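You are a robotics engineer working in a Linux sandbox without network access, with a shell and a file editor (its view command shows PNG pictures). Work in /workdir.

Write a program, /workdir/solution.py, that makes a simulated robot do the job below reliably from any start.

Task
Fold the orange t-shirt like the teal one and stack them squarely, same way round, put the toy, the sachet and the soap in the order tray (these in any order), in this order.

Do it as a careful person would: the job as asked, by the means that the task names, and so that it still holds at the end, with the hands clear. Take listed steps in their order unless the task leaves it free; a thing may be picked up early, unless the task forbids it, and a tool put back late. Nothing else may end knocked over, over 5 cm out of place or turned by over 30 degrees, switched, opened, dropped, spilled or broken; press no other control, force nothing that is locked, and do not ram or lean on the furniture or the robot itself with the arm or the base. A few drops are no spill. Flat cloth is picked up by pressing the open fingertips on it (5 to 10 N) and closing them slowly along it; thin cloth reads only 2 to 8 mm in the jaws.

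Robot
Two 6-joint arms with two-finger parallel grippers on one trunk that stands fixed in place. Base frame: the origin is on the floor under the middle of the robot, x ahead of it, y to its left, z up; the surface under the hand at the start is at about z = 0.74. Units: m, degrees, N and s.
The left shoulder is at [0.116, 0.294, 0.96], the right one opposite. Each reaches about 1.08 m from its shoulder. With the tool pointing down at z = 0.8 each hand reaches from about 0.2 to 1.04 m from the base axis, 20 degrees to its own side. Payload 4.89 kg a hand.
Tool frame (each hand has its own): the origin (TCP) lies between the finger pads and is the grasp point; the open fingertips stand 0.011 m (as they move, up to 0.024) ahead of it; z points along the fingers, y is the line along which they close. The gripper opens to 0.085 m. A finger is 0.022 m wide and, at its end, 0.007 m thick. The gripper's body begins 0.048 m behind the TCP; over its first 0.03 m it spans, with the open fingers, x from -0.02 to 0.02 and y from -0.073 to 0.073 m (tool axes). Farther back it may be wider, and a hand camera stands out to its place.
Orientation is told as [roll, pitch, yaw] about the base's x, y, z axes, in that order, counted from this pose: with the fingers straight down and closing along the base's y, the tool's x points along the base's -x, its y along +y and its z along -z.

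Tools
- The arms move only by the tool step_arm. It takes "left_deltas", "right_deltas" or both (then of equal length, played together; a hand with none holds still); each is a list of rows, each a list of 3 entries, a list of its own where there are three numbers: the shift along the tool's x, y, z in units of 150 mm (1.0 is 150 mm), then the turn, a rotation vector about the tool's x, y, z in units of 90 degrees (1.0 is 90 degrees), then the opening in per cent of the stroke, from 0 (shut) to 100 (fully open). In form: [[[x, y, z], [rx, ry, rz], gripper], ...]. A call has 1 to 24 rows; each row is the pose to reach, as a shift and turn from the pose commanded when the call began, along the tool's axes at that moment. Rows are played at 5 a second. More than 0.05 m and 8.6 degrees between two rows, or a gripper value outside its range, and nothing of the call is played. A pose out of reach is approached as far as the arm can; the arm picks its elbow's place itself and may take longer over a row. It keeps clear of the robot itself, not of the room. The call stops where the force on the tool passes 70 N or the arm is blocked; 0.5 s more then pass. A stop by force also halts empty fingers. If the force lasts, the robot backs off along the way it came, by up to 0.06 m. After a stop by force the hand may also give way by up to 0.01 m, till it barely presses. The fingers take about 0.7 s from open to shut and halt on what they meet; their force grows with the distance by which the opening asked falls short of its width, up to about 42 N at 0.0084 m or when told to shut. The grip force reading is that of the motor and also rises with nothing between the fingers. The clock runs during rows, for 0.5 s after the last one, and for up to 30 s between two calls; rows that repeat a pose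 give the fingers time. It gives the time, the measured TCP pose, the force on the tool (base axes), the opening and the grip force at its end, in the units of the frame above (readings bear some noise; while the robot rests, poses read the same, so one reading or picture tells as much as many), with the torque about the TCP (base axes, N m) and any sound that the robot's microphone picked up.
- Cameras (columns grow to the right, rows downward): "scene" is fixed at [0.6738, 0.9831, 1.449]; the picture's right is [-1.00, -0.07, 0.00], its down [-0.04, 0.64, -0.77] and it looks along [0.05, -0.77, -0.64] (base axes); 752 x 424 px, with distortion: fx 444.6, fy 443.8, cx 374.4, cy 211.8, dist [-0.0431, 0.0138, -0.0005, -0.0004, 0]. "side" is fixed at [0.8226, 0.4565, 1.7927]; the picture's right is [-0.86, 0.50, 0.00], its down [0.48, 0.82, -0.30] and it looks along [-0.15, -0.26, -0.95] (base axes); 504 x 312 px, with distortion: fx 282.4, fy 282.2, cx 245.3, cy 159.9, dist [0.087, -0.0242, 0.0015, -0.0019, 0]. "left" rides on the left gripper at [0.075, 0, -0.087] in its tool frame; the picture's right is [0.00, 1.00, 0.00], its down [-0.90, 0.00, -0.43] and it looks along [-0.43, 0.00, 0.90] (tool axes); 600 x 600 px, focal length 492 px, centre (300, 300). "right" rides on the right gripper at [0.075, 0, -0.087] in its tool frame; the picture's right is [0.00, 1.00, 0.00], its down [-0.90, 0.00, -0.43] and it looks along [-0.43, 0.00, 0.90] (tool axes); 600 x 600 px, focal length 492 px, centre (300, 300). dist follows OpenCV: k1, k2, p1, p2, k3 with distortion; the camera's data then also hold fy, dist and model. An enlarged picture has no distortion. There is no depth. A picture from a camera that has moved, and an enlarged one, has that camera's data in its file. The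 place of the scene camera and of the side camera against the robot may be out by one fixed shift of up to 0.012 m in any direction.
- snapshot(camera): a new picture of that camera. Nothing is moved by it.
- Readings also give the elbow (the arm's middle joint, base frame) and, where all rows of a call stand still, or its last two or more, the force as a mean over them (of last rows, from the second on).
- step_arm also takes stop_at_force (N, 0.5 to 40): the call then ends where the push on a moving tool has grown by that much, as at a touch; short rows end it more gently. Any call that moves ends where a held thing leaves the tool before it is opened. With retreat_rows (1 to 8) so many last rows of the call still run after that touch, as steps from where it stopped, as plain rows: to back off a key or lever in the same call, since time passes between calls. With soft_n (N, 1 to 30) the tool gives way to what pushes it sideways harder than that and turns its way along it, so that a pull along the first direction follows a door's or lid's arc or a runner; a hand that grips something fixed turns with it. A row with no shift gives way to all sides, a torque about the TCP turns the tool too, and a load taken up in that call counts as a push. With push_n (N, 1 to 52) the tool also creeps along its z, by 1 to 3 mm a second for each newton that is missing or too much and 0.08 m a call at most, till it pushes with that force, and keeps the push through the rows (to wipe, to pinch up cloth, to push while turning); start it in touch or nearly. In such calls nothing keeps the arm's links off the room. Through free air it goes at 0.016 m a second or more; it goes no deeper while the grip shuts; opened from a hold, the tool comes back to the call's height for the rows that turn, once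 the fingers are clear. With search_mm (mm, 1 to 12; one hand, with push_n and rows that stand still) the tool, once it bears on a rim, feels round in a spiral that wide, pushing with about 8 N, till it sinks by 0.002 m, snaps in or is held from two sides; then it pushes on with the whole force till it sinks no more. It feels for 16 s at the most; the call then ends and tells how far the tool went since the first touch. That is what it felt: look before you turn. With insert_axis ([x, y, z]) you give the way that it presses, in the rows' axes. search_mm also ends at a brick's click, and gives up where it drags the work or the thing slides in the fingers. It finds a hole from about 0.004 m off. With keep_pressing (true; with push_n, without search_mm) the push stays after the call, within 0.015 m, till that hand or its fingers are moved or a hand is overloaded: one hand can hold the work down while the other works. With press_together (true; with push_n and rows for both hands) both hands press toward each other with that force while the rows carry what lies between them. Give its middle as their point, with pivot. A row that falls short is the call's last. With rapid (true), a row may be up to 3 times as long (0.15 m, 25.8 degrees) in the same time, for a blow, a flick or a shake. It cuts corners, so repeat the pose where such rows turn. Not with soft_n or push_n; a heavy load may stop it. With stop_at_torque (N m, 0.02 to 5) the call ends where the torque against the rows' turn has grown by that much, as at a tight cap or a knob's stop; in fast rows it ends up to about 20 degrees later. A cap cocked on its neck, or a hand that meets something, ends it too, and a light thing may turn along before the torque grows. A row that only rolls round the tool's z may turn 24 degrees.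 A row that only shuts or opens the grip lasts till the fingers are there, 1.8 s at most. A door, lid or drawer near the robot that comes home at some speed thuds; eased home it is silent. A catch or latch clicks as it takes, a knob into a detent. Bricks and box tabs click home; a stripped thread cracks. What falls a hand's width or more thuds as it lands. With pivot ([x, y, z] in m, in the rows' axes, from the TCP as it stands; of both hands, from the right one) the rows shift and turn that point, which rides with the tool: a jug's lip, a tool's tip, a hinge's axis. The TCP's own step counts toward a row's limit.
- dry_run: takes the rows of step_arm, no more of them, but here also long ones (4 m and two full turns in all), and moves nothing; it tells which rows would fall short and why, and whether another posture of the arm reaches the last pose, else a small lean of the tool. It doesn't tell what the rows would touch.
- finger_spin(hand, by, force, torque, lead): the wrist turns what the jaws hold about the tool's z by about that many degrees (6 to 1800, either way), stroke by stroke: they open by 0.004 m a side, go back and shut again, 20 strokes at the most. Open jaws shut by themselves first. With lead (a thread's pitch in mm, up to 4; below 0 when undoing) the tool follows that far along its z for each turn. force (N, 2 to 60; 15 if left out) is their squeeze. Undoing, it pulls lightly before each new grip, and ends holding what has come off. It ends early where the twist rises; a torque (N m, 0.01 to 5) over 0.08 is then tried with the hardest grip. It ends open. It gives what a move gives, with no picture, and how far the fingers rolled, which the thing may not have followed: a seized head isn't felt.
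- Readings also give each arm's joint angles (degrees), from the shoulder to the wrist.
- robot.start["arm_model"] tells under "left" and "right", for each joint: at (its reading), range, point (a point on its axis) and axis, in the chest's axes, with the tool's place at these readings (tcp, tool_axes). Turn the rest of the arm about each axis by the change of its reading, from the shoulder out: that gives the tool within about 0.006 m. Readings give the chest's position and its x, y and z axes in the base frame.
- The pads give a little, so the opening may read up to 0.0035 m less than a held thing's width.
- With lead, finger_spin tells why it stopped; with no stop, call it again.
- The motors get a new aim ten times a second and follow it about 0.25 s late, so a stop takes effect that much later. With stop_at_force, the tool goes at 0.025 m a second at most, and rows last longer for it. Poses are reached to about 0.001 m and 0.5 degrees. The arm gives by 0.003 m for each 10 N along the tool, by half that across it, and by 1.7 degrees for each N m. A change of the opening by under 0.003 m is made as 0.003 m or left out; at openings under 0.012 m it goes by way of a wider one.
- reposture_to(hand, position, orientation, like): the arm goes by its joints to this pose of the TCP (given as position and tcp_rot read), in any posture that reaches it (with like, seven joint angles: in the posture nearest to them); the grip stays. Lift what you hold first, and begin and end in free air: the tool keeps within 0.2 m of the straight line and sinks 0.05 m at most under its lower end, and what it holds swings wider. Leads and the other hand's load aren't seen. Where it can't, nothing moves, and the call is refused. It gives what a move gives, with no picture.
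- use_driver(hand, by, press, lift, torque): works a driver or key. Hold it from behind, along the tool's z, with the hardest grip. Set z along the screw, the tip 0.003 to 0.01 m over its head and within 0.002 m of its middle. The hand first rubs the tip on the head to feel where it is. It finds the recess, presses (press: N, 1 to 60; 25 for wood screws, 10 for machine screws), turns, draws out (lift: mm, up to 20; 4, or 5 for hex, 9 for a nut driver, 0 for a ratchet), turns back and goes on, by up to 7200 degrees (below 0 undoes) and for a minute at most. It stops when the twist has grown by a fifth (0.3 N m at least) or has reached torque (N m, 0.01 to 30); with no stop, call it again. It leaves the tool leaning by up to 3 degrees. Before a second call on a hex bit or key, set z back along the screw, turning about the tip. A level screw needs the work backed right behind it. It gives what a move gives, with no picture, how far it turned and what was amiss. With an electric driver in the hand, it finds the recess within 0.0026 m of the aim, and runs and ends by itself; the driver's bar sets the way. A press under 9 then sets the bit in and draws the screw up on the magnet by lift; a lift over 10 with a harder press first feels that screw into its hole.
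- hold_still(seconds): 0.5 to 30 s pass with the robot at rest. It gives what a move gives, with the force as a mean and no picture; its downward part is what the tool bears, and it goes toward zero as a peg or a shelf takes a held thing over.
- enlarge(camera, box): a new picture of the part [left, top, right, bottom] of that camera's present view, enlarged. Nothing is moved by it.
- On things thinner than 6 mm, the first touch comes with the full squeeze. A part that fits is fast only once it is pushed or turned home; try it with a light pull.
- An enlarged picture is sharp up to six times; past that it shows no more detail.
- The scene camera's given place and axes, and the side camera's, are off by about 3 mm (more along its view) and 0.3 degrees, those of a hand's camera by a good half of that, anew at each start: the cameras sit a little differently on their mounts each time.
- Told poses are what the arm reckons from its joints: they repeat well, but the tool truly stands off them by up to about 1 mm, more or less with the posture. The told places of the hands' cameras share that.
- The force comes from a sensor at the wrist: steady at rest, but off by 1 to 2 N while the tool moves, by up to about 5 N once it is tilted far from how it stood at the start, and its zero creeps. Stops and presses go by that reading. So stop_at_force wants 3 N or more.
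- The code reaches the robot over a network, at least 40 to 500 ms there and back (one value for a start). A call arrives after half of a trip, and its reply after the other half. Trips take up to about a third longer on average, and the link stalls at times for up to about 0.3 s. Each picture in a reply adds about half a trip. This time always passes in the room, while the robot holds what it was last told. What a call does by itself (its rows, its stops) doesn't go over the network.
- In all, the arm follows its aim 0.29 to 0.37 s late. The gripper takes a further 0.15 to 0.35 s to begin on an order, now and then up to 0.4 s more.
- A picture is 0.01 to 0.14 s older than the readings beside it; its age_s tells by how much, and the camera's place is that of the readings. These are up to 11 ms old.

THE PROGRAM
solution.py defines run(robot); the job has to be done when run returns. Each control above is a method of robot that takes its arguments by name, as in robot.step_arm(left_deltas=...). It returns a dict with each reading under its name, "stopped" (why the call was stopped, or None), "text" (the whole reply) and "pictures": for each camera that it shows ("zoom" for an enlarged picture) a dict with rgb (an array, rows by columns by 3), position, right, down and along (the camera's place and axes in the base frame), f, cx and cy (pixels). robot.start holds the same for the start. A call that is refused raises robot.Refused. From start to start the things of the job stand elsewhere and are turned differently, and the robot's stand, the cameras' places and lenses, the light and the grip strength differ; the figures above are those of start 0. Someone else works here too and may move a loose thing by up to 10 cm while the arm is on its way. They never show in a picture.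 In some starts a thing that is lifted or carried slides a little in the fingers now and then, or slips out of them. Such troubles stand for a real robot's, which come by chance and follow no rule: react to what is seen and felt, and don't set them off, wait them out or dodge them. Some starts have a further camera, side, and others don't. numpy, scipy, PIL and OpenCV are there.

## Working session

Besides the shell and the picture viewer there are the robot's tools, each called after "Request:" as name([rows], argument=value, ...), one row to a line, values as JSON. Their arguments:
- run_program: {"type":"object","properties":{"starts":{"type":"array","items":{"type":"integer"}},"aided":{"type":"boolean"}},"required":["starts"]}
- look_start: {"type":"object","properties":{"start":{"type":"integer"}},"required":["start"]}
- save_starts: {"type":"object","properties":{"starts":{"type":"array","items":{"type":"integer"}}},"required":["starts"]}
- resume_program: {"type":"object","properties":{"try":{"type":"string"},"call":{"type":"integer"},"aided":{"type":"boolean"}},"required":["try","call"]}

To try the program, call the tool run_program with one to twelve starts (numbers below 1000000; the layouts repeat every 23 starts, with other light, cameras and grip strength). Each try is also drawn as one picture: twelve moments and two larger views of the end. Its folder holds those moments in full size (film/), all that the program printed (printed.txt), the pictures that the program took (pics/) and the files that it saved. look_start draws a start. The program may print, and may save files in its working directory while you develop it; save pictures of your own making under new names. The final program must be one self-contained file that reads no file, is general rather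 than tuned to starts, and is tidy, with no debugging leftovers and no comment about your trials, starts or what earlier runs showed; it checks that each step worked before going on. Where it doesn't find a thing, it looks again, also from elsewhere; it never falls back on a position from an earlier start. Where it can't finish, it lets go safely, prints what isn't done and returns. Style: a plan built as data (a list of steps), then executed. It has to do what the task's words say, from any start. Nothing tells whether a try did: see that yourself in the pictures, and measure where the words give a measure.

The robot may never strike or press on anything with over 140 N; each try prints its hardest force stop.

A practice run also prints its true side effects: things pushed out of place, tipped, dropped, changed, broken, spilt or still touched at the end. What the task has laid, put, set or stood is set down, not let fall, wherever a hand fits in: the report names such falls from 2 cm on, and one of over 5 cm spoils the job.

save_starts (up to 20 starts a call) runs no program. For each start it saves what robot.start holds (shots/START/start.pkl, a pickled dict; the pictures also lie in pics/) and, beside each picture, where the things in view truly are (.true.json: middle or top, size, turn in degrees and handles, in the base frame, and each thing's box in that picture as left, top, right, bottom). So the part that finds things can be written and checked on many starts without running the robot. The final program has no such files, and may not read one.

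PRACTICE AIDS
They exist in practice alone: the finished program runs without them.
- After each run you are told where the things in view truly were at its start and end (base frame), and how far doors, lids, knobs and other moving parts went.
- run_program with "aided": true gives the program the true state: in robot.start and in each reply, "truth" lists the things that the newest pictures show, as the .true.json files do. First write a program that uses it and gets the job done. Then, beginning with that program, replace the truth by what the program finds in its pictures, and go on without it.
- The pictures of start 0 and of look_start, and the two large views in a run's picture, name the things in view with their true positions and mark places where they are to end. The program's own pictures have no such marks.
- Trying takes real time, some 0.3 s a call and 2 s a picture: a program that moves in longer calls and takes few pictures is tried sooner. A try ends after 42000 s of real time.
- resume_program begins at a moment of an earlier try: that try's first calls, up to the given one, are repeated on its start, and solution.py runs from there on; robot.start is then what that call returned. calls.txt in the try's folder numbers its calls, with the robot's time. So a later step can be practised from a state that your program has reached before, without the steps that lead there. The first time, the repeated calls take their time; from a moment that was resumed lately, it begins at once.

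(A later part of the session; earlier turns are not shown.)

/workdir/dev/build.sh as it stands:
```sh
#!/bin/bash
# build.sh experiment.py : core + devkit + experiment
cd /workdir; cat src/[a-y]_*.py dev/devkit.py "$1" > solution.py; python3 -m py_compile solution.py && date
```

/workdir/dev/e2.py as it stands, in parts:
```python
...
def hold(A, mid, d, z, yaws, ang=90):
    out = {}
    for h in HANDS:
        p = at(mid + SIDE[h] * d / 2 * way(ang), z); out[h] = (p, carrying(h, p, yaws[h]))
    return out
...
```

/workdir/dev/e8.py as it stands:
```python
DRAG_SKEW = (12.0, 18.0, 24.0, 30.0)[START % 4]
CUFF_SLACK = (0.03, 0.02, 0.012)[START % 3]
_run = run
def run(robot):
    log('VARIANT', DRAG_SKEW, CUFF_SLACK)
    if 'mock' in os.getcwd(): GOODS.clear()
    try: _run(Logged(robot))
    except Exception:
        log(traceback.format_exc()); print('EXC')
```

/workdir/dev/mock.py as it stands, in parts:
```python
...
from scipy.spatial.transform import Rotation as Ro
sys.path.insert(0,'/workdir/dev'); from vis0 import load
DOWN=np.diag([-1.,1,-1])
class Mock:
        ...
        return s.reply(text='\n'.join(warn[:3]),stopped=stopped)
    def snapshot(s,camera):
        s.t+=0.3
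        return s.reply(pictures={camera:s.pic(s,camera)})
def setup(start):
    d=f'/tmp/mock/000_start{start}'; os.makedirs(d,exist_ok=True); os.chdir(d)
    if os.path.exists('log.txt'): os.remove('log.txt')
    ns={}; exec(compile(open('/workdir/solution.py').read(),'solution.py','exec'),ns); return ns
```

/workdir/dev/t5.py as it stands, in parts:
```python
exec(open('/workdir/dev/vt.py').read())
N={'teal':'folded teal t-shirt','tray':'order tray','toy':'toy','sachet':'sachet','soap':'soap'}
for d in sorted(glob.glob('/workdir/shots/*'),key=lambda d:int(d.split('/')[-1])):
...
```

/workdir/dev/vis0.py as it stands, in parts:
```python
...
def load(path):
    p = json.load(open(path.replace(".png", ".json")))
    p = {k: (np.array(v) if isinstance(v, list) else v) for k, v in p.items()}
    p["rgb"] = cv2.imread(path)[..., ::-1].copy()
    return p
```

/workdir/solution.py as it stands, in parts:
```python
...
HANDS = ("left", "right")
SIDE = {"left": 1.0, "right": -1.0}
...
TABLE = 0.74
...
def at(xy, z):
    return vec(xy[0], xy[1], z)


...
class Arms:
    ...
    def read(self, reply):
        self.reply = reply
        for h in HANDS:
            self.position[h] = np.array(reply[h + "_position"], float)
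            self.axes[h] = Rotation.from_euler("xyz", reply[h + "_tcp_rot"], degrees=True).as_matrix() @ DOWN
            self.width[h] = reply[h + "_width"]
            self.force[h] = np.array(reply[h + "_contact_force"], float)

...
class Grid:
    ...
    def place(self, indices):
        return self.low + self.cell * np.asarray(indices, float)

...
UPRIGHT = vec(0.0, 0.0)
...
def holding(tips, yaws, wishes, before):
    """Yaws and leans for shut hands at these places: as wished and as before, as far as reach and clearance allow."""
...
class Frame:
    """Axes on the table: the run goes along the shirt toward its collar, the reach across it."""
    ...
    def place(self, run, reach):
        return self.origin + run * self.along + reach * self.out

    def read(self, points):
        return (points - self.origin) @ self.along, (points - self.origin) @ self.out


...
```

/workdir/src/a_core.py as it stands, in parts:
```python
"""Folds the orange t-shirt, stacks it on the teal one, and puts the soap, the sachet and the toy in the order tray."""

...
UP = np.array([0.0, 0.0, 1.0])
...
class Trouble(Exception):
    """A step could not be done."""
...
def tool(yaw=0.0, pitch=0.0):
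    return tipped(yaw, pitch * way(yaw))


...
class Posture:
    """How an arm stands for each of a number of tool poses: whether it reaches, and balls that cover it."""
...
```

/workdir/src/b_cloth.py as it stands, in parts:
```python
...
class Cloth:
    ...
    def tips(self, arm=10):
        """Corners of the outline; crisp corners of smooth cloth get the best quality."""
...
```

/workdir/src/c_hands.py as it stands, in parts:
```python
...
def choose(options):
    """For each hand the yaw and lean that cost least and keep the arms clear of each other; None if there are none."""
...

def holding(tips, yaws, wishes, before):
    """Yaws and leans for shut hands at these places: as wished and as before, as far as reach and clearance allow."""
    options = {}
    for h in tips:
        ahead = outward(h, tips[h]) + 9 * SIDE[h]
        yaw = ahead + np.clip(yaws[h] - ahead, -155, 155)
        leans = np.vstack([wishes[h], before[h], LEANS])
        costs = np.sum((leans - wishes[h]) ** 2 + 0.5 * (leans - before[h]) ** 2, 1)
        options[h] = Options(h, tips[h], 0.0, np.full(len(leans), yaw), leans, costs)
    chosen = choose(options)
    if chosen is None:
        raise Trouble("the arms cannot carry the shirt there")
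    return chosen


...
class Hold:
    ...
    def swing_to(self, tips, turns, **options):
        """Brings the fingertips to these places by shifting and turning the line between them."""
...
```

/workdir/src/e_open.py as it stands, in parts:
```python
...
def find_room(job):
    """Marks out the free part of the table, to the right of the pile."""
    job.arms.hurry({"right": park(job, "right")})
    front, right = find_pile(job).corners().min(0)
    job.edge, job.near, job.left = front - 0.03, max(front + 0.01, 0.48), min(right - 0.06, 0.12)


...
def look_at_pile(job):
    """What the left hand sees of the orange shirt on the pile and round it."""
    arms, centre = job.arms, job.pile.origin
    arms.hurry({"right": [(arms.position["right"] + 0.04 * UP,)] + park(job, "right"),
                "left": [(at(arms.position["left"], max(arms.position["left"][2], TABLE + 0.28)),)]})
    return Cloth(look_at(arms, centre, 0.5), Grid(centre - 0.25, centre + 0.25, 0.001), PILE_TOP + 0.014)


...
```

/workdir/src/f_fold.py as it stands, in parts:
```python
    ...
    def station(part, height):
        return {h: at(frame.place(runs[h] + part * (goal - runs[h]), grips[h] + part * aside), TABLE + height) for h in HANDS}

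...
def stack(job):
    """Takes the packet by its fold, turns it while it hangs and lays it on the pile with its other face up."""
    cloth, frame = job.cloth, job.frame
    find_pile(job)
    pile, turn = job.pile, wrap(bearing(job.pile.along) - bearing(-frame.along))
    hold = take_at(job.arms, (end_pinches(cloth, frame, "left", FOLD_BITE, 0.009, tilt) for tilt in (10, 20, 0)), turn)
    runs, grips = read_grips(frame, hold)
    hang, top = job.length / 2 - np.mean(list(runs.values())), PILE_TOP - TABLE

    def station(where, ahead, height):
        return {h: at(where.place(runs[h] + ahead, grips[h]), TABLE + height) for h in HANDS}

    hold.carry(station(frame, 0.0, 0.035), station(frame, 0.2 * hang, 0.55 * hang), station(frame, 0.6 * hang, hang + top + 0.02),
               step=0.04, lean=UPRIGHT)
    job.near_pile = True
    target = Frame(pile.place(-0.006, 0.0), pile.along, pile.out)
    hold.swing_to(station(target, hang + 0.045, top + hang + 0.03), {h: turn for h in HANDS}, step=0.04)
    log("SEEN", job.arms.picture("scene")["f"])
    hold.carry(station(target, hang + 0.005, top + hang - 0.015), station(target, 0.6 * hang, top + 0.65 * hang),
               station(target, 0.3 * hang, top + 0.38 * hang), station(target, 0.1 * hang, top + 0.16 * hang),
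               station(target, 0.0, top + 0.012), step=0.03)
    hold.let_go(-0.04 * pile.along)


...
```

```bash
cd /workdir; cat > dev/m5.py <<'EOF'
# whole pipeline on a kinematic mock with drawn pictures; args: start[:dx:dy]
import sys; sys.path.insert(0,'/workdir/dev')
from mock import *
import cv2,re
def camera(m,h):
    a=m.a[h]; n=lambda v:np.array(v)/np.linalg.norm(v)
    return dict(position=m.p[h]+a@np.array([0.075,0,-0.087]),right=a@np.array([0,1.,0]),down=a@n([-.9,0,-.43]),along=a@n([-.43,0,.9]),f=492.,cx=300.,cy=300.,rgb=np.full((600,600,3),170,np.uint8))
def draw(ns,p,poly,z,col):
    poly=np.vstack([np.linspace(a,b,8,endpoint=False) for a,b in zip(poly,np.roll(poly,-1,0))])
    u,v,d=ns['project'](p,np.c_[poly,np.full(len(poly),z)]); k=d>0.02
    if k.sum()>2: cv2.fillPoly(p['rgb'],[np.clip(np.c_[u,v][k]*8,-1e5,1e5).astype(np.int32)],col,cv2.LINE_AA,3)
half=[(0.445,0),(0.451,0.035),(0.465,0.056),(0.415,0.17),(0.36,0.264),(0.267,0.218),(0.28,0.178),(0,0.173)]
def shirt(far=1,near=1):
    def side(f): return half if f else half[:3]+[(0.445,0.102),(0,0.102)]
    return np.array(side(far)+[(t,-l) for t,l in side(near)[:0:-1]])
def main(arg):
    a=arg.split(':'); st=int(a[0])
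    ns=setup(st); S=dict(poly=None,stage='heap')
    way,across,vec=ns['way'],ns['across'],ns['vec']
    def wrapf(name,after):
        f=ns[name]
        def g(*a,**k):
            r=f(*a,**k); after(*a); return r
        ns[name]=g
    def put(P,o,a,n): S['poly']=o+P[:,:1]*a+P[:,1:]*n
    def after_spread(J,hold,turns,kind):
        L,R=J.tried; m.taut=0.32
        if kind=='corners':
            a=way(90); S['stage']='r1'
            P=np.array(half[:3]+[(0,0.056)]+[(t,-l) for t,l in half[:0:-1]]); put(P,L-0.465*a-0.056*way(0),a,way(0))
        else:
            a=way(18); n=way(108); put(shirt(1,0),L-0.35*a-0.25*n,a,n); S['stage']='r2'
    wrapf('spread',after_spread)
    def after_drape(J,hold,turns): f=J.frame; S['f']=(f.origin-0.102*f.out,f.along,f.out); put(shirt(0,1),*S['f']); S['stage']='d'
    wrapf('drape',after_drape)
    lg=ns['Hold'].let_go
    def let_go(hold,*a):
        o,al,n=S.get('f',(0,0,0)); T=hold.tips(); lg(hold,*a)
        if S['stage']=='d':
            S['f']=(o+((T['right'][:2]-o)@n+0.045)*n,al,n); put(shirt(0,0),*S['f']); S['stage']='strip'
        elif S['stage']=='strip':
            P=np.array([(0.232,-.102),(0.232,.102),(.465,.102),(.465,-.102)]); put(P,*S['f']); S['stage']='packet'
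        elif S['stage']=='packet': S['stage']='stacked'
    ns['Hold'].let_go=let_go
    def pic(m,cam):
        if cam=='scene': return camera(m,'left')
        p=camera(m,cam); th={t['name']:t for t in m.start['truth']}
        def rect(t,l,w,yaw):
            c=np.array(t.get('centre',t.get('top'))[:2]) if len(a)==1 else np.array(a[1:3],float); e=way(yaw)*l/2; b=across(way(yaw))*w/2; return np.array([c+e+b,c+e-b,c-e-b,c-e+b])
        t=th['folded teal t-shirt']; draw(ns,p,rect(t,.23,.205,t['yaw']+90),0.771,(40,130,130))
        if S['poly'] is None:
            c=np.array(th['orange t-shirt']['centre'][:2]); 
            if len(a)>1: c[0]+=float(a[1])-t.get('centre',t.get('top'))[0]
            S['poly']=c+np.array([(0.1,0.1),(0.05,-0.02),(-0.02,-0.1),(-0.1,-0.05),(-0.05,0.08)])
        if S['stage']=='stacked': draw(ns,p,rect(t,.24,.21,t['yaw']+90),0.795,(200,100,40)); draw(ns,p,rect(t,.06,.06,t['yaw']+90),0.795,(230,230,230)); return p
        draw(ns,p,S['poly'],0.743,(200,100,40))
        if S['stage'] in('r1','r2'): c=S['poly'].mean(0); draw(ns,p,c+0.02*np.array([(1,1),(1,-1),(-1,-1),(-1,1)]),0.743,(230,230,230))
        return p
    m=Mock(st,pic,ns); ns['run'](m)
    L=[l for l in open('log.txt') if not l.startswith(('DRY','   TR'))]
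    if len(sys.argv)==2: print(''.join(l[:230].rstrip()+'\n' for l in L if 'snapshot' not in l))
    else:
        for l in L:
            if l.startswith(('STEP',)): print('S'+l.split()[1],end='; ')
            if l.startswith('pinch') and os.environ.get('P'): print(l[l.find('yaw'):].strip().replace('lean ','').replace('yaw ',''),end='; ')
            if 'REACH' in l or 'GAP' in l: print('\n  ',l[:12],l[l.rfind("['"):].strip()[:120])
            if l.startswith(('TROUBLE','HOLD','CHECK')) or 'Error' in l or 'File' in l: print(re.sub(r'\[\[.*','',l.strip())[:70],end='; ')
        print('\n==',arg,round(m.t))
for st in sys.argv[1:]: main(st)
EOF
dev/build.sh dev/e8.py; time python3 dev/m5.py 0 | cut -c1-200 | grep -v '^\[' | head -60
```

```text
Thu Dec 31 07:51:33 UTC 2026
all done
VARIANT 12.0 0.03
STEP 0 find the teal shirt
PILE [0.56  0.447] 3.038
STEP 1 lay the orange shirt on its front and fold its far side in
LOOK area 0.023 print 0.0
tips [([0.507, -0.024], 102, 0.83), ([0.586, -0.073], 101, 0.85), ([0.704, 0.124], 59, 1.0), ([0.557, 0.106], 118, 0.43)]
HOLD corners [[0.704, 0.124], [0.507, -0.024]] [36, 17] {'left': 53.56744750267171, 'right': 72.75626083433906}
pinch left [0.702 0.124] yaw 36.433 lean [0. 0.]
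pinch right [ 0.506 -0.024] yaw 17.244 lean [0. 0.]
taut 0.425
STEP 1 lay the orange shirt on its front and fold its far side in
LOOK area 0.112 print 17.33
tips [([0.597, -0.165], 97, 0.94), ([0.642, -0.432], 90, 1.0), ([0.87, -0.431], 92, 1.0), ([0.869, 0.032], 56, 1.0), ([0.758, 0.033], 124, 0.28), ([0.552, -0.073], 92, 1.0)]
HOLD drape [[0.552, -0.073], [0.642, -0.432]] [-15, 45] {'left': -5.848106094719313, 'right': -5.848106094719313}
pinch left [ 0.551 -0.073] yaw -14.556 lean [ 0. -0.]
pinch right [ 0.642 -0.432] yaw 45.383 lean [0. 0.]
LOOK area 0.133 print 0.0
READY stray 0.0 collar [ 0.466 -0.046  0.466 -0.158] cuff [ 0.359 -0.365] hem [ 0.002 -0.275] moved [0.    0.001] turn 0.0
STEP 2 fold its near side in
pinch left [ 0.481 -0.001] yaw -16.071 lean [24.023 -6.921]
pinch right [ 0.572 -0.36 ] yaw 42.761 lean [18.355 16.973]
NEAR fold -0.209 shift 0.133
LOOK area 0.092 print 0.0
SQUARE length 0.462 widths [0.203 0.203] all 0.203 stray 0.0 0.0 fill 0.982 at [ 0.6   -0.128] 90.0 collar [ 0.231  0.056  0.231 -0.058]
STEP 3 fold it in half
pinch left [ 0.526 -0.36 ] yaw -10.0 lean [28.04  15.056]
pinch right [ 0.673 -0.36 ] yaw -0.0 lean [ 0. 20.]
LOOK area 0.047 print 0.0
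SQUARE length 0.231 widths [0.201 0.201] all 0.201 stray 0.0 0.0 fill 1.006 at [ 0.598 -0.013] 90.0 collar None
STEP 4 stack it on the teal shirt
PILE [0.561 0.447] 3.141
pinch left [ 0.67  -0.128] yaw -0.0 lean [-10.  10.]
pinch right [ 0.525 -0.128] yaw -0.0 lean [ 5. 10.]
SEEN 492.0
STACKED run -0.121 0.12 reach -0.106 0.106 size [0.242 0.212] fill 1.001 teal 0.0 print 37.44 492.0

real	0m9.126s
user	0m7.613s
sys	0m0.734s
```

```bash
cd /workdir; time python3 dev/m5.py 0 1 2 3 4 5 6 7 8 9 10 11 2>&1 | cut -c1-260
```

```text
all done
S0; S1; HOLD corners ; S1; HOLD drape ; S2; S3; S4; 
== 0 104
all done
S0; S1; HOLD corners ; S1; HOLD drape ; S2; S3; S4; 
== 1 105
all done
S0; S1; HOLD corners ; S1; HOLD drape ; S2; S3; S4; 
   [65] 4r t=10 ['REACH left row 0 0.184 0.131 -64','REACH left row 1 0.168 0.133 -61']

== 2 108
all done
S0; S1; HOLD corners ; S1; HOLD drape ; S2; S3; S4; 
== 3 105
all done
S0; S1; HOLD corners ; S1; HOLD drape ; S2; S3; S4; 
== 4 104
all done
S0; S1; HOLD corners ; S1; HOLD drape ; S2; S3; S4; 
   [64] 4r t=98 ['REACH left row 0 0.186 0.133 -63','REACH left row 1 0.170 0.135 -61']

== 5 104
all done
S0; S1; HOLD corners ; S1; HOLD drape ; S2; S3; S4; 
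== 6 106
all done
S0; S1; HOLD corners ; S1; HOLD drape ; S2; S3; S4; 
== 7 105
all done
S0; S1; HOLD corners ; S1; HOLD drape ; S2; S3; S4; 
== 8 104
all done
S0; S1; HOLD corners ; S1; HOLD drape ; S2; S3; S4; 
== 9 103
all done
S0; S1; HOLD corners ; S1; HOLD drape ; S2; S3; S4; 
== 10 104
all done
S0; S1; HOLD corners ; S1; HOLD drape ; S2; S3; S4; 
== 11 105
real	1m32.060s
user	1m10.316s
sys	0m5.823s
```

```bash
cd /workdir; time python3 dev/m5.py 1:0.75:0.48 1:0.75:0.25 3:0.75:0.48 0:0.36:0.25 0:0.36:0.48 2:0.78:0.3 5:0.72:0.48 7:0.72:0.23 2>&1 | cut -c1-260
```

```text
stack it on the teal shirt: the arms cannot carry the shirt there
stack it on the teal shirt: the arms cannot carry the shirt there
stack it on the teal shirt: the arms cannot carry the shirt there
stack it on the teal shirt: the arms cannot carry the shirt there
not done: stack it on the teal shirt
S0; S1; HOLD corners ; S1; HOLD drape ; S2; S3; S4; TROUBLE the arms cannot carry the shirt there; 
   [58] 18r t=9 ['GAP row 1 0.007','GAP row 2 0.001','GAP row 3 -0.005']
S4; TROUBLE the arms cannot carry the shirt there; 
   [73] 18r t=1 ['GAP row 1 0.006','GAP row 2 0.000','GAP row 3 -0.005']
S4; TROUBLE the arms cannot carry the shirt there; 
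   [88] 18r t=1 ['GAP row 1 0.007','GAP row 2 0.001','GAP row 3 -0.005']
S4; TROUBLE the arms cannot carry the shirt there; 
   [103] 18r t= ['GAP row 1 0.007','GAP row 2 0.001','GAP row 3 -0.005']

== 1:0.75:0.48 170
all done
S0; S1; HOLD corners ; S1; HOLD drape ; S2; S3; S4; 
== 1:0.75:0.25 105
stack it on the teal shirt: the arms cannot carry the shirt there
stack it on the teal shirt: the arms cannot carry the shirt there
stack it on the teal shirt: the arms cannot carry the shirt there
stack it on the teal shirt: the arms cannot carry the shirt there
not done: stack it on the teal shirt
S0; S1; HOLD corners ; S1; HOLD drape ; S2; S3; S4; TROUBLE the arms cannot carry the shirt there; 
   [59] 18r t=9 ['GAP row 1 0.007','GAP row 2 0.001','GAP row 3 -0.004']
S4; TROUBLE the arms cannot carry the shirt there; 
   [74] 18r t=1 ['GAP row 1 0.007','GAP row 2 0.001','GAP row 3 -0.005']
S4; TROUBLE the arms cannot carry the shirt there; 
   [89] 18r t=1 ['GAP row 1 0.007','GAP row 2 0.001','GAP row 3 -0.005']
S4; TROUBLE the arms cannot carry the shirt there; 
   [104] 18r t= ['GAP row 1 0.007','GAP row 2 0.001','GAP row 3 -0.005']

== 3:0.75:0.48 173
all done
S0; S1; HOLD corners ; S1; HOLD drape ; S2; S3; S4; 
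   [66] 4r t=10 ['REACH left row 0 0.192 0.128 -79','REACH left row 1 0.177 0.130 -78']

== 0:0.36:0.25 108
all done
S0; S1; HOLD corners ; S1; HOLD drape ; S2; S3; S4; 
   [64] 4r t=98 ['REACH left row 0 0.200 0.131 -30','GAP row 0 0.014','REACH left row 1 0.186 0.133 -26']

   [65] 10r t=1 ['GAP row 0 -0.029','GAP row 1 -0.015','GAP row 2 0.012']

== 0:0.36:0.48 105
lay the orange shirt on its front and fold its far side in: the arms cannot carry the shirt there
lay the orange shirt on its front and fold its far side in: the arms cannot carry the shirt there
lay the orange shirt on its front and fold its far side in: the arms cannot carry the shirt there
lay the orange shirt on its front and fold its far side in: the arms cannot carry the shirt there
lay the orange shirt on its front and fold its far side in: the arms cannot carry the shirt there
lay the orange shirt on its front and fold its far side in: the arms cannot carry the shirt there
lay the orange shirt on its front and fold its far side in: the arms cannot carry the shirt there
lay the orange shirt on its front and fold its far side in: the arms cannot carry the shirt there
lay the orange shirt on its front and fold its far side in: the arms cannot carry the shirt there
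lay the orange shirt on its front and fold its far side in: the arms cannot carry the shirt there
not done: lay the orange shirt on its front and fold its far side in; fold its near side in; fold it in half; stack it on the teal shirt
S0; S1; HOLD corners ; S1; HOLD drape ; TROUBLE the arms cannot carry the shirt there; S1; HOLD shoulders ; S1; HOLD drape ; TROUBLE the arms cannot carry the shirt there; S1; HOLD corners ; S1; HOLD drape ; TROUBLE the arms cannot carry the shirt there; S1; H
== 2:0.78:0.3 395
stack it on the teal shirt: the arms cannot carry the shirt there
stack it on the teal shirt: the arms cannot carry the shirt there
stack it on the teal shirt: the arms cannot carry the shirt there
stack it on the teal shirt: the arms cannot carry the shirt there
not done: stack it on the teal shirt
S0; S1; HOLD corners ; 
   [11] 8r t=12 ['GAP row 6 0.006']
S1; HOLD drape ; S2; S3; S4; TROUBLE the arms cannot carry the shirt there; 
   [59] 18r t=9 ['GAP row 1 0.002','GAP row 2 -0.005','GAP row 3 -0.010']
S4; TROUBLE the arms cannot carry the shirt there; 
   [74] 18r t=1 ['GAP row 1 0.002','GAP row 2 -0.006','GAP row 3 -0.010']
S4; TROUBLE the arms cannot carry the shirt there; 
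   [89] 18r t=1 ['GAP row 1 0.002','GAP row 2 -0.006','GAP row 3 -0.010']
S4; TROUBLE the arms cannot carry the shirt there; 
   [104] 18r t= ['GAP row 1 0.002','GAP row 2 -0.005','GAP row 3 -0.010']

== 5:0.72:0.48 171
all done
S0; S1; HOLD corners ; S1; HOLD drape ; S2; S3; S4; 
== 7:0.72:0.23 106
real	1m38.172s
user	1m11.608s
sys	0m5.557s
```

```bash
cd /workdir; python3 - <<'EOF'
import json,glob
for s in range(12):
    th={}
    for f in glob.glob(f'shots/{s}/pics/*.true.json'):
        for t in json.load(open(f))['things']: th[t['name']]=t
    print(s,[(k[:12],[round(x,2) for x in t.get('centre',t.get('top'))[:2]],round(t.get('yaw',0))) for k,t in th.items()])
EOF
```

```text
0 [('orange t-shi', [0.6, 0.03], 0), ('toy', [0.78, 0.34], 2), ('order tray', [0.93, 0.48], -66), ('sachet', [0.77, 0.55], 30), ('soap', [0.78, 0.44], -22), ('folded teal ', [0.56, 0.45], -87), ('folded grey ', [0.56, 0.45], -90)]
1 [('orange t-shi', [0.77, -0.07], 0), ('toy', [0.92, 0.18], 28), ('order tray', [1.09, 0.22], -107), ('sachet', [0.97, 0.39], -8), ('soap', [0.92, 0.3], 6), ('folded teal ', [0.72, 0.27], -87), ('folded grey ', [0.72, 0.28], -90)]
2 [('orange t-shi', [0.47, -0.08], 0), ('toy', [0.59, 0.24], 0), ('order tray', [0.76, 0.27], -114), ('sachet', [0.58, 0.43], 36), ('soap', [0.59, 0.34], 7), ('folded teal ', [0.38, 0.31], -90), ('folded grey ', [0.39, 0.32], -93), ('green shorts', [0.47, 0.72], 0)]
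3 [('orange t-shi', [0.81, -0.08], 0), ('toy', [0.91, 0.21], -1), ('order tray', [1.08, 0.3], -84), ('sachet', [0.87, 0.38], -4), ('soap', [0.86, 0.29], 5), ('folded teal ', [0.66, 0.28], -88), ('folded grey ', [0.67, 0.29], -90)]
4 [('orange t-shi', [0.64, -0.13], 0), ('toy', [0.72, 0.21], 26), ('order tray', [0.89, 0.24], -107), ('sachet', [0.75, 0.41], 23), ('soap', [0.75, 0.3], 0), ('folded teal ', [0.53, 0.26], -85), ('folded grey ', [0.53, 0.26], -88), ('green shorts', [0.62, 0.67], 0)]
5 [('orange t-shi', [0.56, -0.12], 0), ('toy', [0.61, 0.18], -7), ('order tray', [0.79, 0.3], -116), ('sachet', [0.63, 0.38], -4), ('soap', [0.63, 0.3], 2), ('folded teal ', [0.44, 0.33], -85), ('folded grey ', [0.44, 0.34], -87), ('green shorts', [0.52, 0.67], 0)]
6 [('orange t-shi', [0.74, 0.02], 0), ('toy', [0.84, 0.33], 9), ('order tray', [0.99, 0.35], -72), ('sachet', [0.87, 0.55], -9), ('soap', [0.84, 0.44], 4), ('folded teal ', [0.63, 0.45], -95), ('folded grey ', [0.64, 0.46], -97)]
7 [('orange t-shi', [0.58, -0.15], 0), ('toy', [0.72, 0.23], -8), ('order tray', [0.87, 0.22], -79), ('sachet', [0.74, 0.38], 3), ('soap', [0.71, 0.3], 2), ('folded teal ', [0.54, 0.32], -86), ('folded grey ', [0.54, 0.32], -88), ('green shorts', [0.62, 0.67], 0)]
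8 [('orange t-shi', [0.64, -0.03], 0), ('toy', [0.75, 0.28], 23), ('order tray', [0.91, 0.39], -79), ('sachet', [0.73, 0.46], 3), ('soap', [0.74, 0.39], -8), ('folded teal ', [0.54, 0.36], -89), ('folded grey ', [0.55, 0.36], -92)]
9 [('orange t-shi', [0.71, -0.06], 0), ('toy', [0.78, 0.21], -17), ('order tray', [0.95, 0.25], -54), ('sachet', [0.79, 0.38], 3), ('soap', [0.77, 0.3], -5), ('folded teal ', [0.58, 0.29], -91), ('folded grey ', [0.59, 0.3], -94), ('green shorts', [0.67, 0.67], 0)]
10 [('orange t-shi', [0.74, -0.02], 0), ('toy', [0.83, 0.26], 3), ('order tray', [0.98, 0.29], -86), ('sachet', [0.82, 0.41], 29), ('soap', [0.84, 0.32], 0), ('folded teal ', [0.63, 0.29], -91), ('folded grey ', [0.63, 0.29], -94)]
11 [('orange t-shi', [0.67, 0.0], 0), ('toy', [0.77, 0.27], 9), ('order tray', [0.93, 0.29], -75), ('sachet', [0.81, 0.44], -3), ('soap', [0.77, 0.35], -3), ('folded teal ', [0.58, 0.36], -87), ('folded grey ', [0.58, 0.36], -90), ('green shorts', [0.67, 0.72], 0)]
```

```bash
cd /workdir; cat > dev/env.py <<'EOF'
exec(open('/workdir/solution.py').read())
def ok(c,ahead,height,head=0):
    pile=Frame(vec(*c),way(head),across(way(head)))
    tips={h:at(pile.place(ahead,0.075*SIDE[h]),TABLE+height) for h in HANDS}
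    up={h:UPRIGHT for h in HANDS}
    try: r=holding(tips,{h:90 for h in HANDS},up,up)
    except Trouble: return '  --'
    return '%4d'%np.linalg.norm(r['right'][1])
for ahead,height in((0.156,0.28),(0.116,0.235),(0.09,0.235),(0.03,0.18)):
    print(ahead,height)
    for x in (0.78,0.75,0.72,0.69,0.66,0.63,0.6):
        print(x,' '.join(ok((x,y),ahead,height) for y in (0.25,0.3,0.35,0.4,0.43,0.46,0.49)))
EOF
python3 dev/env.py
```

```text
0.156 0.28
0.78   48   63   --   --   --   --   --
0.75   40   48   63   --   --   --   --
0.72   40   48   55   --   --   --   --
0.69   32   40   48   55   --   --   --
0.66   25   32   40   48   55   --   --
0.63   20   25   31   48   48   63   --
0.6   15   20   32   40   48   55   63
0.116 0.235
0.78   40   48   55   --   --   --   --
0.75   32   40   48   63   --   --   --
0.72   25   32   40   55   63   --   --
0.69   20   25   31   48   55   63   --
0.66   15   20   32   40   48   55   --
0.63   10   14   25   31   40   48   55
0.6    5   15   20   25   31   40   48
0.09 0.235
0.78   32   40   48   72   --   --   --
0.75   25   32   40   55   72   --   --
0.72   20   25   40   48   55   72   --
0.69   15   20   32   40   48   55   --
0.66   10   14   25   31   40   48   55
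0.63    5   15   20   32   31   40   48
0.6    5   10   15   25   32   40   40
0.03 0.18
0.78   14   25   31   40   48   --   --
0.75   10   20   25   40   48   55   --
0.72    5   15   20   32   40   48   55
0.69    5   10   14   25   31   40   48
0.66    5    5   15   20   25   31   40
0.63    5    5   10   15   20   25   32
0.6    5    5    5   15   20   25   31
```

```bash
cd /workdir; python3 - <<'EOF'
import re
def sub(path, old, new):
    s=open(path).read(); assert s.count(old)==1,(path,old,s.count(old)); open(path,'w').write(s.replace(old,new))
sub('src/c_hands.py','''def holding(tips, yaws, wishes, before):
    """Yaws and leans for shut hands at these places: as wished and as before, as far as reach and clearance allow."""
''','''def ways_to_hold(tips, yaws, wishes, before):
    """Yaws and leans for shut hands at these places: as wished and as before, as far as reach and clearance allow."""
''')
sub('src/c_hands.py','''    chosen = choose(options)
    if chosen is None:
        raise Trouble("the arms cannot carry the shirt there")
''','''    return choose(options)


def holding(tips, yaws, wishes, before):
    chosen = ways_to_hold(tips, yaws, wishes, before)
    if chosen is None:
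        raise Trouble("the arms cannot carry the shirt there")
''')
sub('src/e_open.py','''max(front + 0.01, 0.48)''','''np.clip(front + 0.01, 0.48, 0.64)''')
sub('src/e_open.py','''                "left": [(at(arms.position["left"], max(arms.position["left"][2], TABLE + 0.28)),)]})''',
'''                "left": [(arms.position["left"] + 0.04 * UP,), (np.maximum(arms.position["left"], (0.4, 0.3, TABLE + 0.28)),)]})''')
sub('src/f_fold.py','''    job.near_pile = True
    target = Frame(pile.place(-0.006, 0.0), pile.along, pile.out)
    hold.swing_to(station(target, hang + 0.045, top + hang + 0.03), {h: turn for h in HANDS}, step=0.04)
''','''    yaws = {h: hold.yaws[h] + turn for h in HANDS}
    lead = next((lead for lead in np.arange(0.04, -0.02, -0.005)
                 if ways_to_hold(station(pile, hang + lead, top + hang + 0.03), yaws, hold.wishes, hold.wishes)), -0.02)
    target, job.near_pile = Frame(pile.place(min(lead, 0.0) - 0.006, 0.0), pile.along, pile.out), True
    hold.swing_to(station(pile, hang + lead, top + hang + 0.03), {h: turn for h in HANDS}, step=0.04)
''')
EOF
dev/build.sh dev/e8.py; python3 dev/m5.py 2 5 6 0:0.72:0.45 0:0.69:0.46 0:0.75:0.42  0:0.36:0.48 2:0.78:0.3 6:0.66:0.48 2>&1 | cut -c1-200 | uniq
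```

```text
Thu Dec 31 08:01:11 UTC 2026
all done
S0; S1; HOLD corners ; S1; HOLD drape ; S2; S3; S4; 
   [65] 4r t=10 ['REACH left row 0 0.184 0.131 -64','REACH left row 1 0.168 0.133 -61']

== 2 107
all done
S0; S1; HOLD corners ; S1; HOLD drape ; S2; S3; S4; 
   [64] 4r t=98 ['REACH left row 0 0.186 0.133 -63','REACH left row 1 0.170 0.135 -61']

== 5 104
all done
S0; S1; HOLD corners ; S1; HOLD drape ; S2; S3; S4; 
== 6 106
stack it on the teal shirt: the arms cannot carry the shirt there
not done: stack it on the teal shirt
S0; S1; HOLD corners ; S1; HOLD drape ; S2; S3; S4; TROUBLE the arms cannot carry the shirt there; 
   [58] 18r t=9 ['GAP row 1 0.002','GAP row 2 -0.006','GAP row 3 -0.010']
S4; TROUBLE the arms cannot carry the shirt there; 
   [73] 18r t=1 ['GAP row 1 0.002','GAP row 2 -0.005','GAP row 3 -0.010']
S4; TROUBLE the arms cannot carry the shirt there; 
   [88] 18r t=1 ['GAP row 1 0.002','GAP row 2 -0.006','GAP row 3 -0.010']
S4; TROUBLE the arms cannot carry the shirt there; 
   [104] 18r t= ['GAP row 1 0.002','GAP row 2 -0.006','GAP row 3 -0.010']

== 0:0.72:0.45 171
all done
S0; S1; HOLD corners ; S1; HOLD drape ; S2; S3; S4; 
== 0:0.69:0.46 105
stack it on the teal shirt: the arms cannot carry the shirt there
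not done: stack it on the teal shirt
S0; S1; HOLD corners ; S1; HOLD drape ; S2; S3; S4; TROUBLE the arms cannot carry the shirt there; 
   [58] 18r t=9 ['GAP row 1 0.007','GAP row 2 0.001','GAP row 3 -0.005']
S4; TROUBLE the arms cannot carry the shirt there; 
   [74] 18r t=1 ['GAP row 1 0.007','GAP row 2 0.001','GAP row 3 -0.005']
S4; TROUBLE the arms cannot carry the shirt there; 
   [89] 18r t=1 ['GAP row 1 0.007','GAP row 2 0.001','GAP row 3 -0.005']
S4; TROUBLE the arms cannot carry the shirt there; 
   [104] 18r t= ['GAP row 1 0.007','GAP row 2 0.001','GAP row 3 -0.005']

== 0:0.75:0.42 169
all done
S0; S1; HOLD corners ; S1; HOLD drape ; S2; S3; S4; 
   [64] 4r t=98 ['REACH left row 0 0.200 0.131 -30','GAP row 0 0.014','REACH left row 1 0.186 0.133 -26']

   [65] 9r t=10 ['GAP row 0 -0.018']

== 0:0.36:0.48 105
all done
S0; S1; HOLD corners ; S1; HOLD drape ; S2; S3; S4; 
== 2:0.78:0.3 106
all done
S0; S1; HOLD corners ; S1; HOLD drape ; S2; S3; S4; 
== 6:0.66:0.48 107
```

```bash
cd /workdir; python3 - <<'EOF'
import pickle
s=pickle.load(open('shots/2/start.pkl','rb'))
m=s['arm_model']['left']
print(m.keys() if isinstance(m,dict) else m)
for j in m['joints']: print(j)
EOF
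grep -h "^\[" runs/012_start2/log.txt runs/012_start5/log.txt | awk '{for(i=1;i<=NF;i++) if($i=="l"){split($(i+1),a,","); x=substr(a[1],2); if(x<0.36) print}}' | cut -c1-200 | head
```

```text
dict_keys(['at', 'range', 'point', 'axis', 'slides', 'tcp', 'tool_axes'])
[28] 17r t=53.4 real=222 l [0.336,0.046,1.293] [0,0,-10] F[0.0,-1.0,-0.6] w0.0032 g20.1 | r [0.298,-0.298,1.205] [0,0,54] F[-0.2,0.6,-0.2] w0.0032 g19.9  
[70] 22r t=145.6 real=163 l [0.211,0.383,1.026] [26,1,89] F[-0.8,-0.8,-1.1] w0.0036 g20.2 | r [0.228,0.242,1.031] [-3,-20,89] F[1.4,2.0,-0.4] w0.0021 g19.2  
[28] 17r t=58.3 real=246 l [0.335,0.044,1.293] [0,0,-25] F[0.0,-0.5,-1.1] w0.0032 g24.4 | r [0.299,-0.298,1.205] [0,0,50] F[0.2,0.4,-0.4] w0.0032 g24.7  
[40] 17r t=86.2 real=197 l [0.337,0.043,1.292] [0,1,-20] F[-0.5,-0.1,-1.0] w0.0036 g24.9 | r [0.3,-0.298,1.205] [0,0,28] F[0.3,0.3,-0.1] w0.0029 g24.7  
[53] 17r t=122.1 real=144 l [0.338,0.044,1.294] [0,1,-10] F[-0.1,-0.4,-0.7] w0.0036 g24.6 | r [0.299,-0.298,1.206] [0,0,62] F[0.2,0.1,0.0] w0.0023 g24.9  
[64] 17r t=147.0 real=189 l [0.335,0.045,1.293] [0,0,-16] F[0.4,0.1,-0.5] w0.0036 g24.5 | r [0.299,-0.296,1.205] [0,0,38] F[0.2,0.4,0.1] w0.0029 g24.6  Traceback (most recent call last):
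  File "<stdin>", line 5, in <module>
KeyError: 'joints'
```

```bash
cd /workdir; python3 - <<'EOF'
import pickle
s=pickle.load(open('shots/2/start.pkl','rb'))
m=s['arm_model']['left']
print(m['range'],m['at'])
print(s['left_joint angles'], s['left_position'])
exec(open('src/a_core.py').read())
import numpy as np
p=Posture('left',s['left_position'],tool()); print(p.stretch)
for st in (0.2,0.168,0.15):
    print(st,180-np.degrees(np.arccos((0.425**2+0.392**2-st**2)/(2*0.425*0.392))))
st=p.stretch[0];print(180-np.degrees(np.arccos((0.425**2+0.392**2-st**2)/(2*0.425*0.392))))
EOF
grep -n -A12 "STEP stack" runs/012_start2/log.txt | cut -c1-220 | head -40; grep -A4 "^\[70\]" runs/012_start2/log.txt | cut -c1-220
```

```text
[[-170.0, 170.0], [-95.0, 112.0], [0.0, 0.0], [2.0, 164.0], [-66.0, 273.0], [-170.0, 170.0], [-175.0, 175.0]] [-17.72, 5.11, 0.0, 97.08, 102.19, 90.05, -17.73]
[-17.7, 5.1, 0.0, 97.1, 102.2, 90.0, -17.7] [0.5969, 0.451, 1.0582]
[0.54114335]
0.2 152.03329878306215
0.168 156.71681494614745
0.15 159.34823841695103
97.14659180748649
97:STEP stack
98-[59] 2r t=122.6 real=2 l [0.408,0.303,1.129] [0,25,-19] F[-1.3,-0.2,-1.3] w0.0853 g0.0  
99-[60] snapshot left t=None real=1
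100-PILE [0.379 0.312] -0.98
101-[61] 7r t=125.2 real=5 l [0.697,0.07,0.858] [-36,14,-6] F[-0.6,1.5,1.7] w0.0575 g0.1 | r [0.558,0.093,0.86] [-36,-9,2] F[-1.6,-1.4,0.5] w0.0575 g0.0  
102-[62] snapshot left t=None real=2
103-pinch left [0.694 0.072] adjusted [-0.    -0.002] yaw -1.178 lean [-15.717 -34.684]
104-[63] snapshot right t=None real=1
105-   TRUTH [[0.629, 0.064, 0.749], [0.592, 0.086, 0.757], [0.628, -0.017, 0.762], [0.553, 0.012, 0.745]] neck [0.616, 0.088, 0.742] open 0.22 top 0.785
106-pinch right [0.563 0.106] adjusted [0.    0.007] yaw -1.178 lean [  9.278 -35.198]
107-[64] 10r t=128.4 real=75 l [0.7,0.049,0.768] [-36,14,-6] F[-0.9,2.8,2.8] w0.0044 g3.9 | r [0.558,0.084,0.768] [-35,-9,2] F[-0.9,-0.2,2.9] w0.0036 g5.4  
108-[65] 2r t=134.8 real=335 l [0.7,0.049,0.768] [-36,14,-6] F[-1.0,2.0,2.6] w0.0048 g3.5 | r [0.559,0.084,0.768] [-35,-9,2] F[-1.1,-0.9,1.2] w0.0023 g19.5  
109-[66] 2r t=137.0 real=107 l [0.7,0.049,0.768] [-36,14,-6] F[-0.8,1.6,2.5] w0.0036 g19.7  
[70] 22r t=145.6 real=163 l [0.211,0.383,1.026] [26,1,89] F[-0.8,-0.8,-1.1] w0.0036 g20.2 | r [0.228,0.242,1.031] [-3,-20,89] F[1.4,2.0,-0.4] w0.0021 g19.2  
[71] snapshot scene t=None real=6
   TRUTH [[0.16, 0.372, 0.968], [0.214, 0.283, 1.014], [0.407, 0.192, 0.793], [0.399, 0.189, 0.745]] neck [0.47, 0.135, 0.742] open 0.24 top 1.02
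[72] 13r t=149.3 real=142 l [0.438,0.383,0.817] [2,10,89] F[-0.9,0.4,1.6] w0.0036 g20.3 | r [0.467,0.241,0.818] [-2,-10,89] F[0.3,1.5,0.0] w0.0021 g20.1  
[73] snapshot scene t=None real=9
```

```bash
cd /workdir; dev/build.sh dev/e8.py; rm -rf src_013; cp -r src src_013
```

```text
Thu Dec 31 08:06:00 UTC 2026
```

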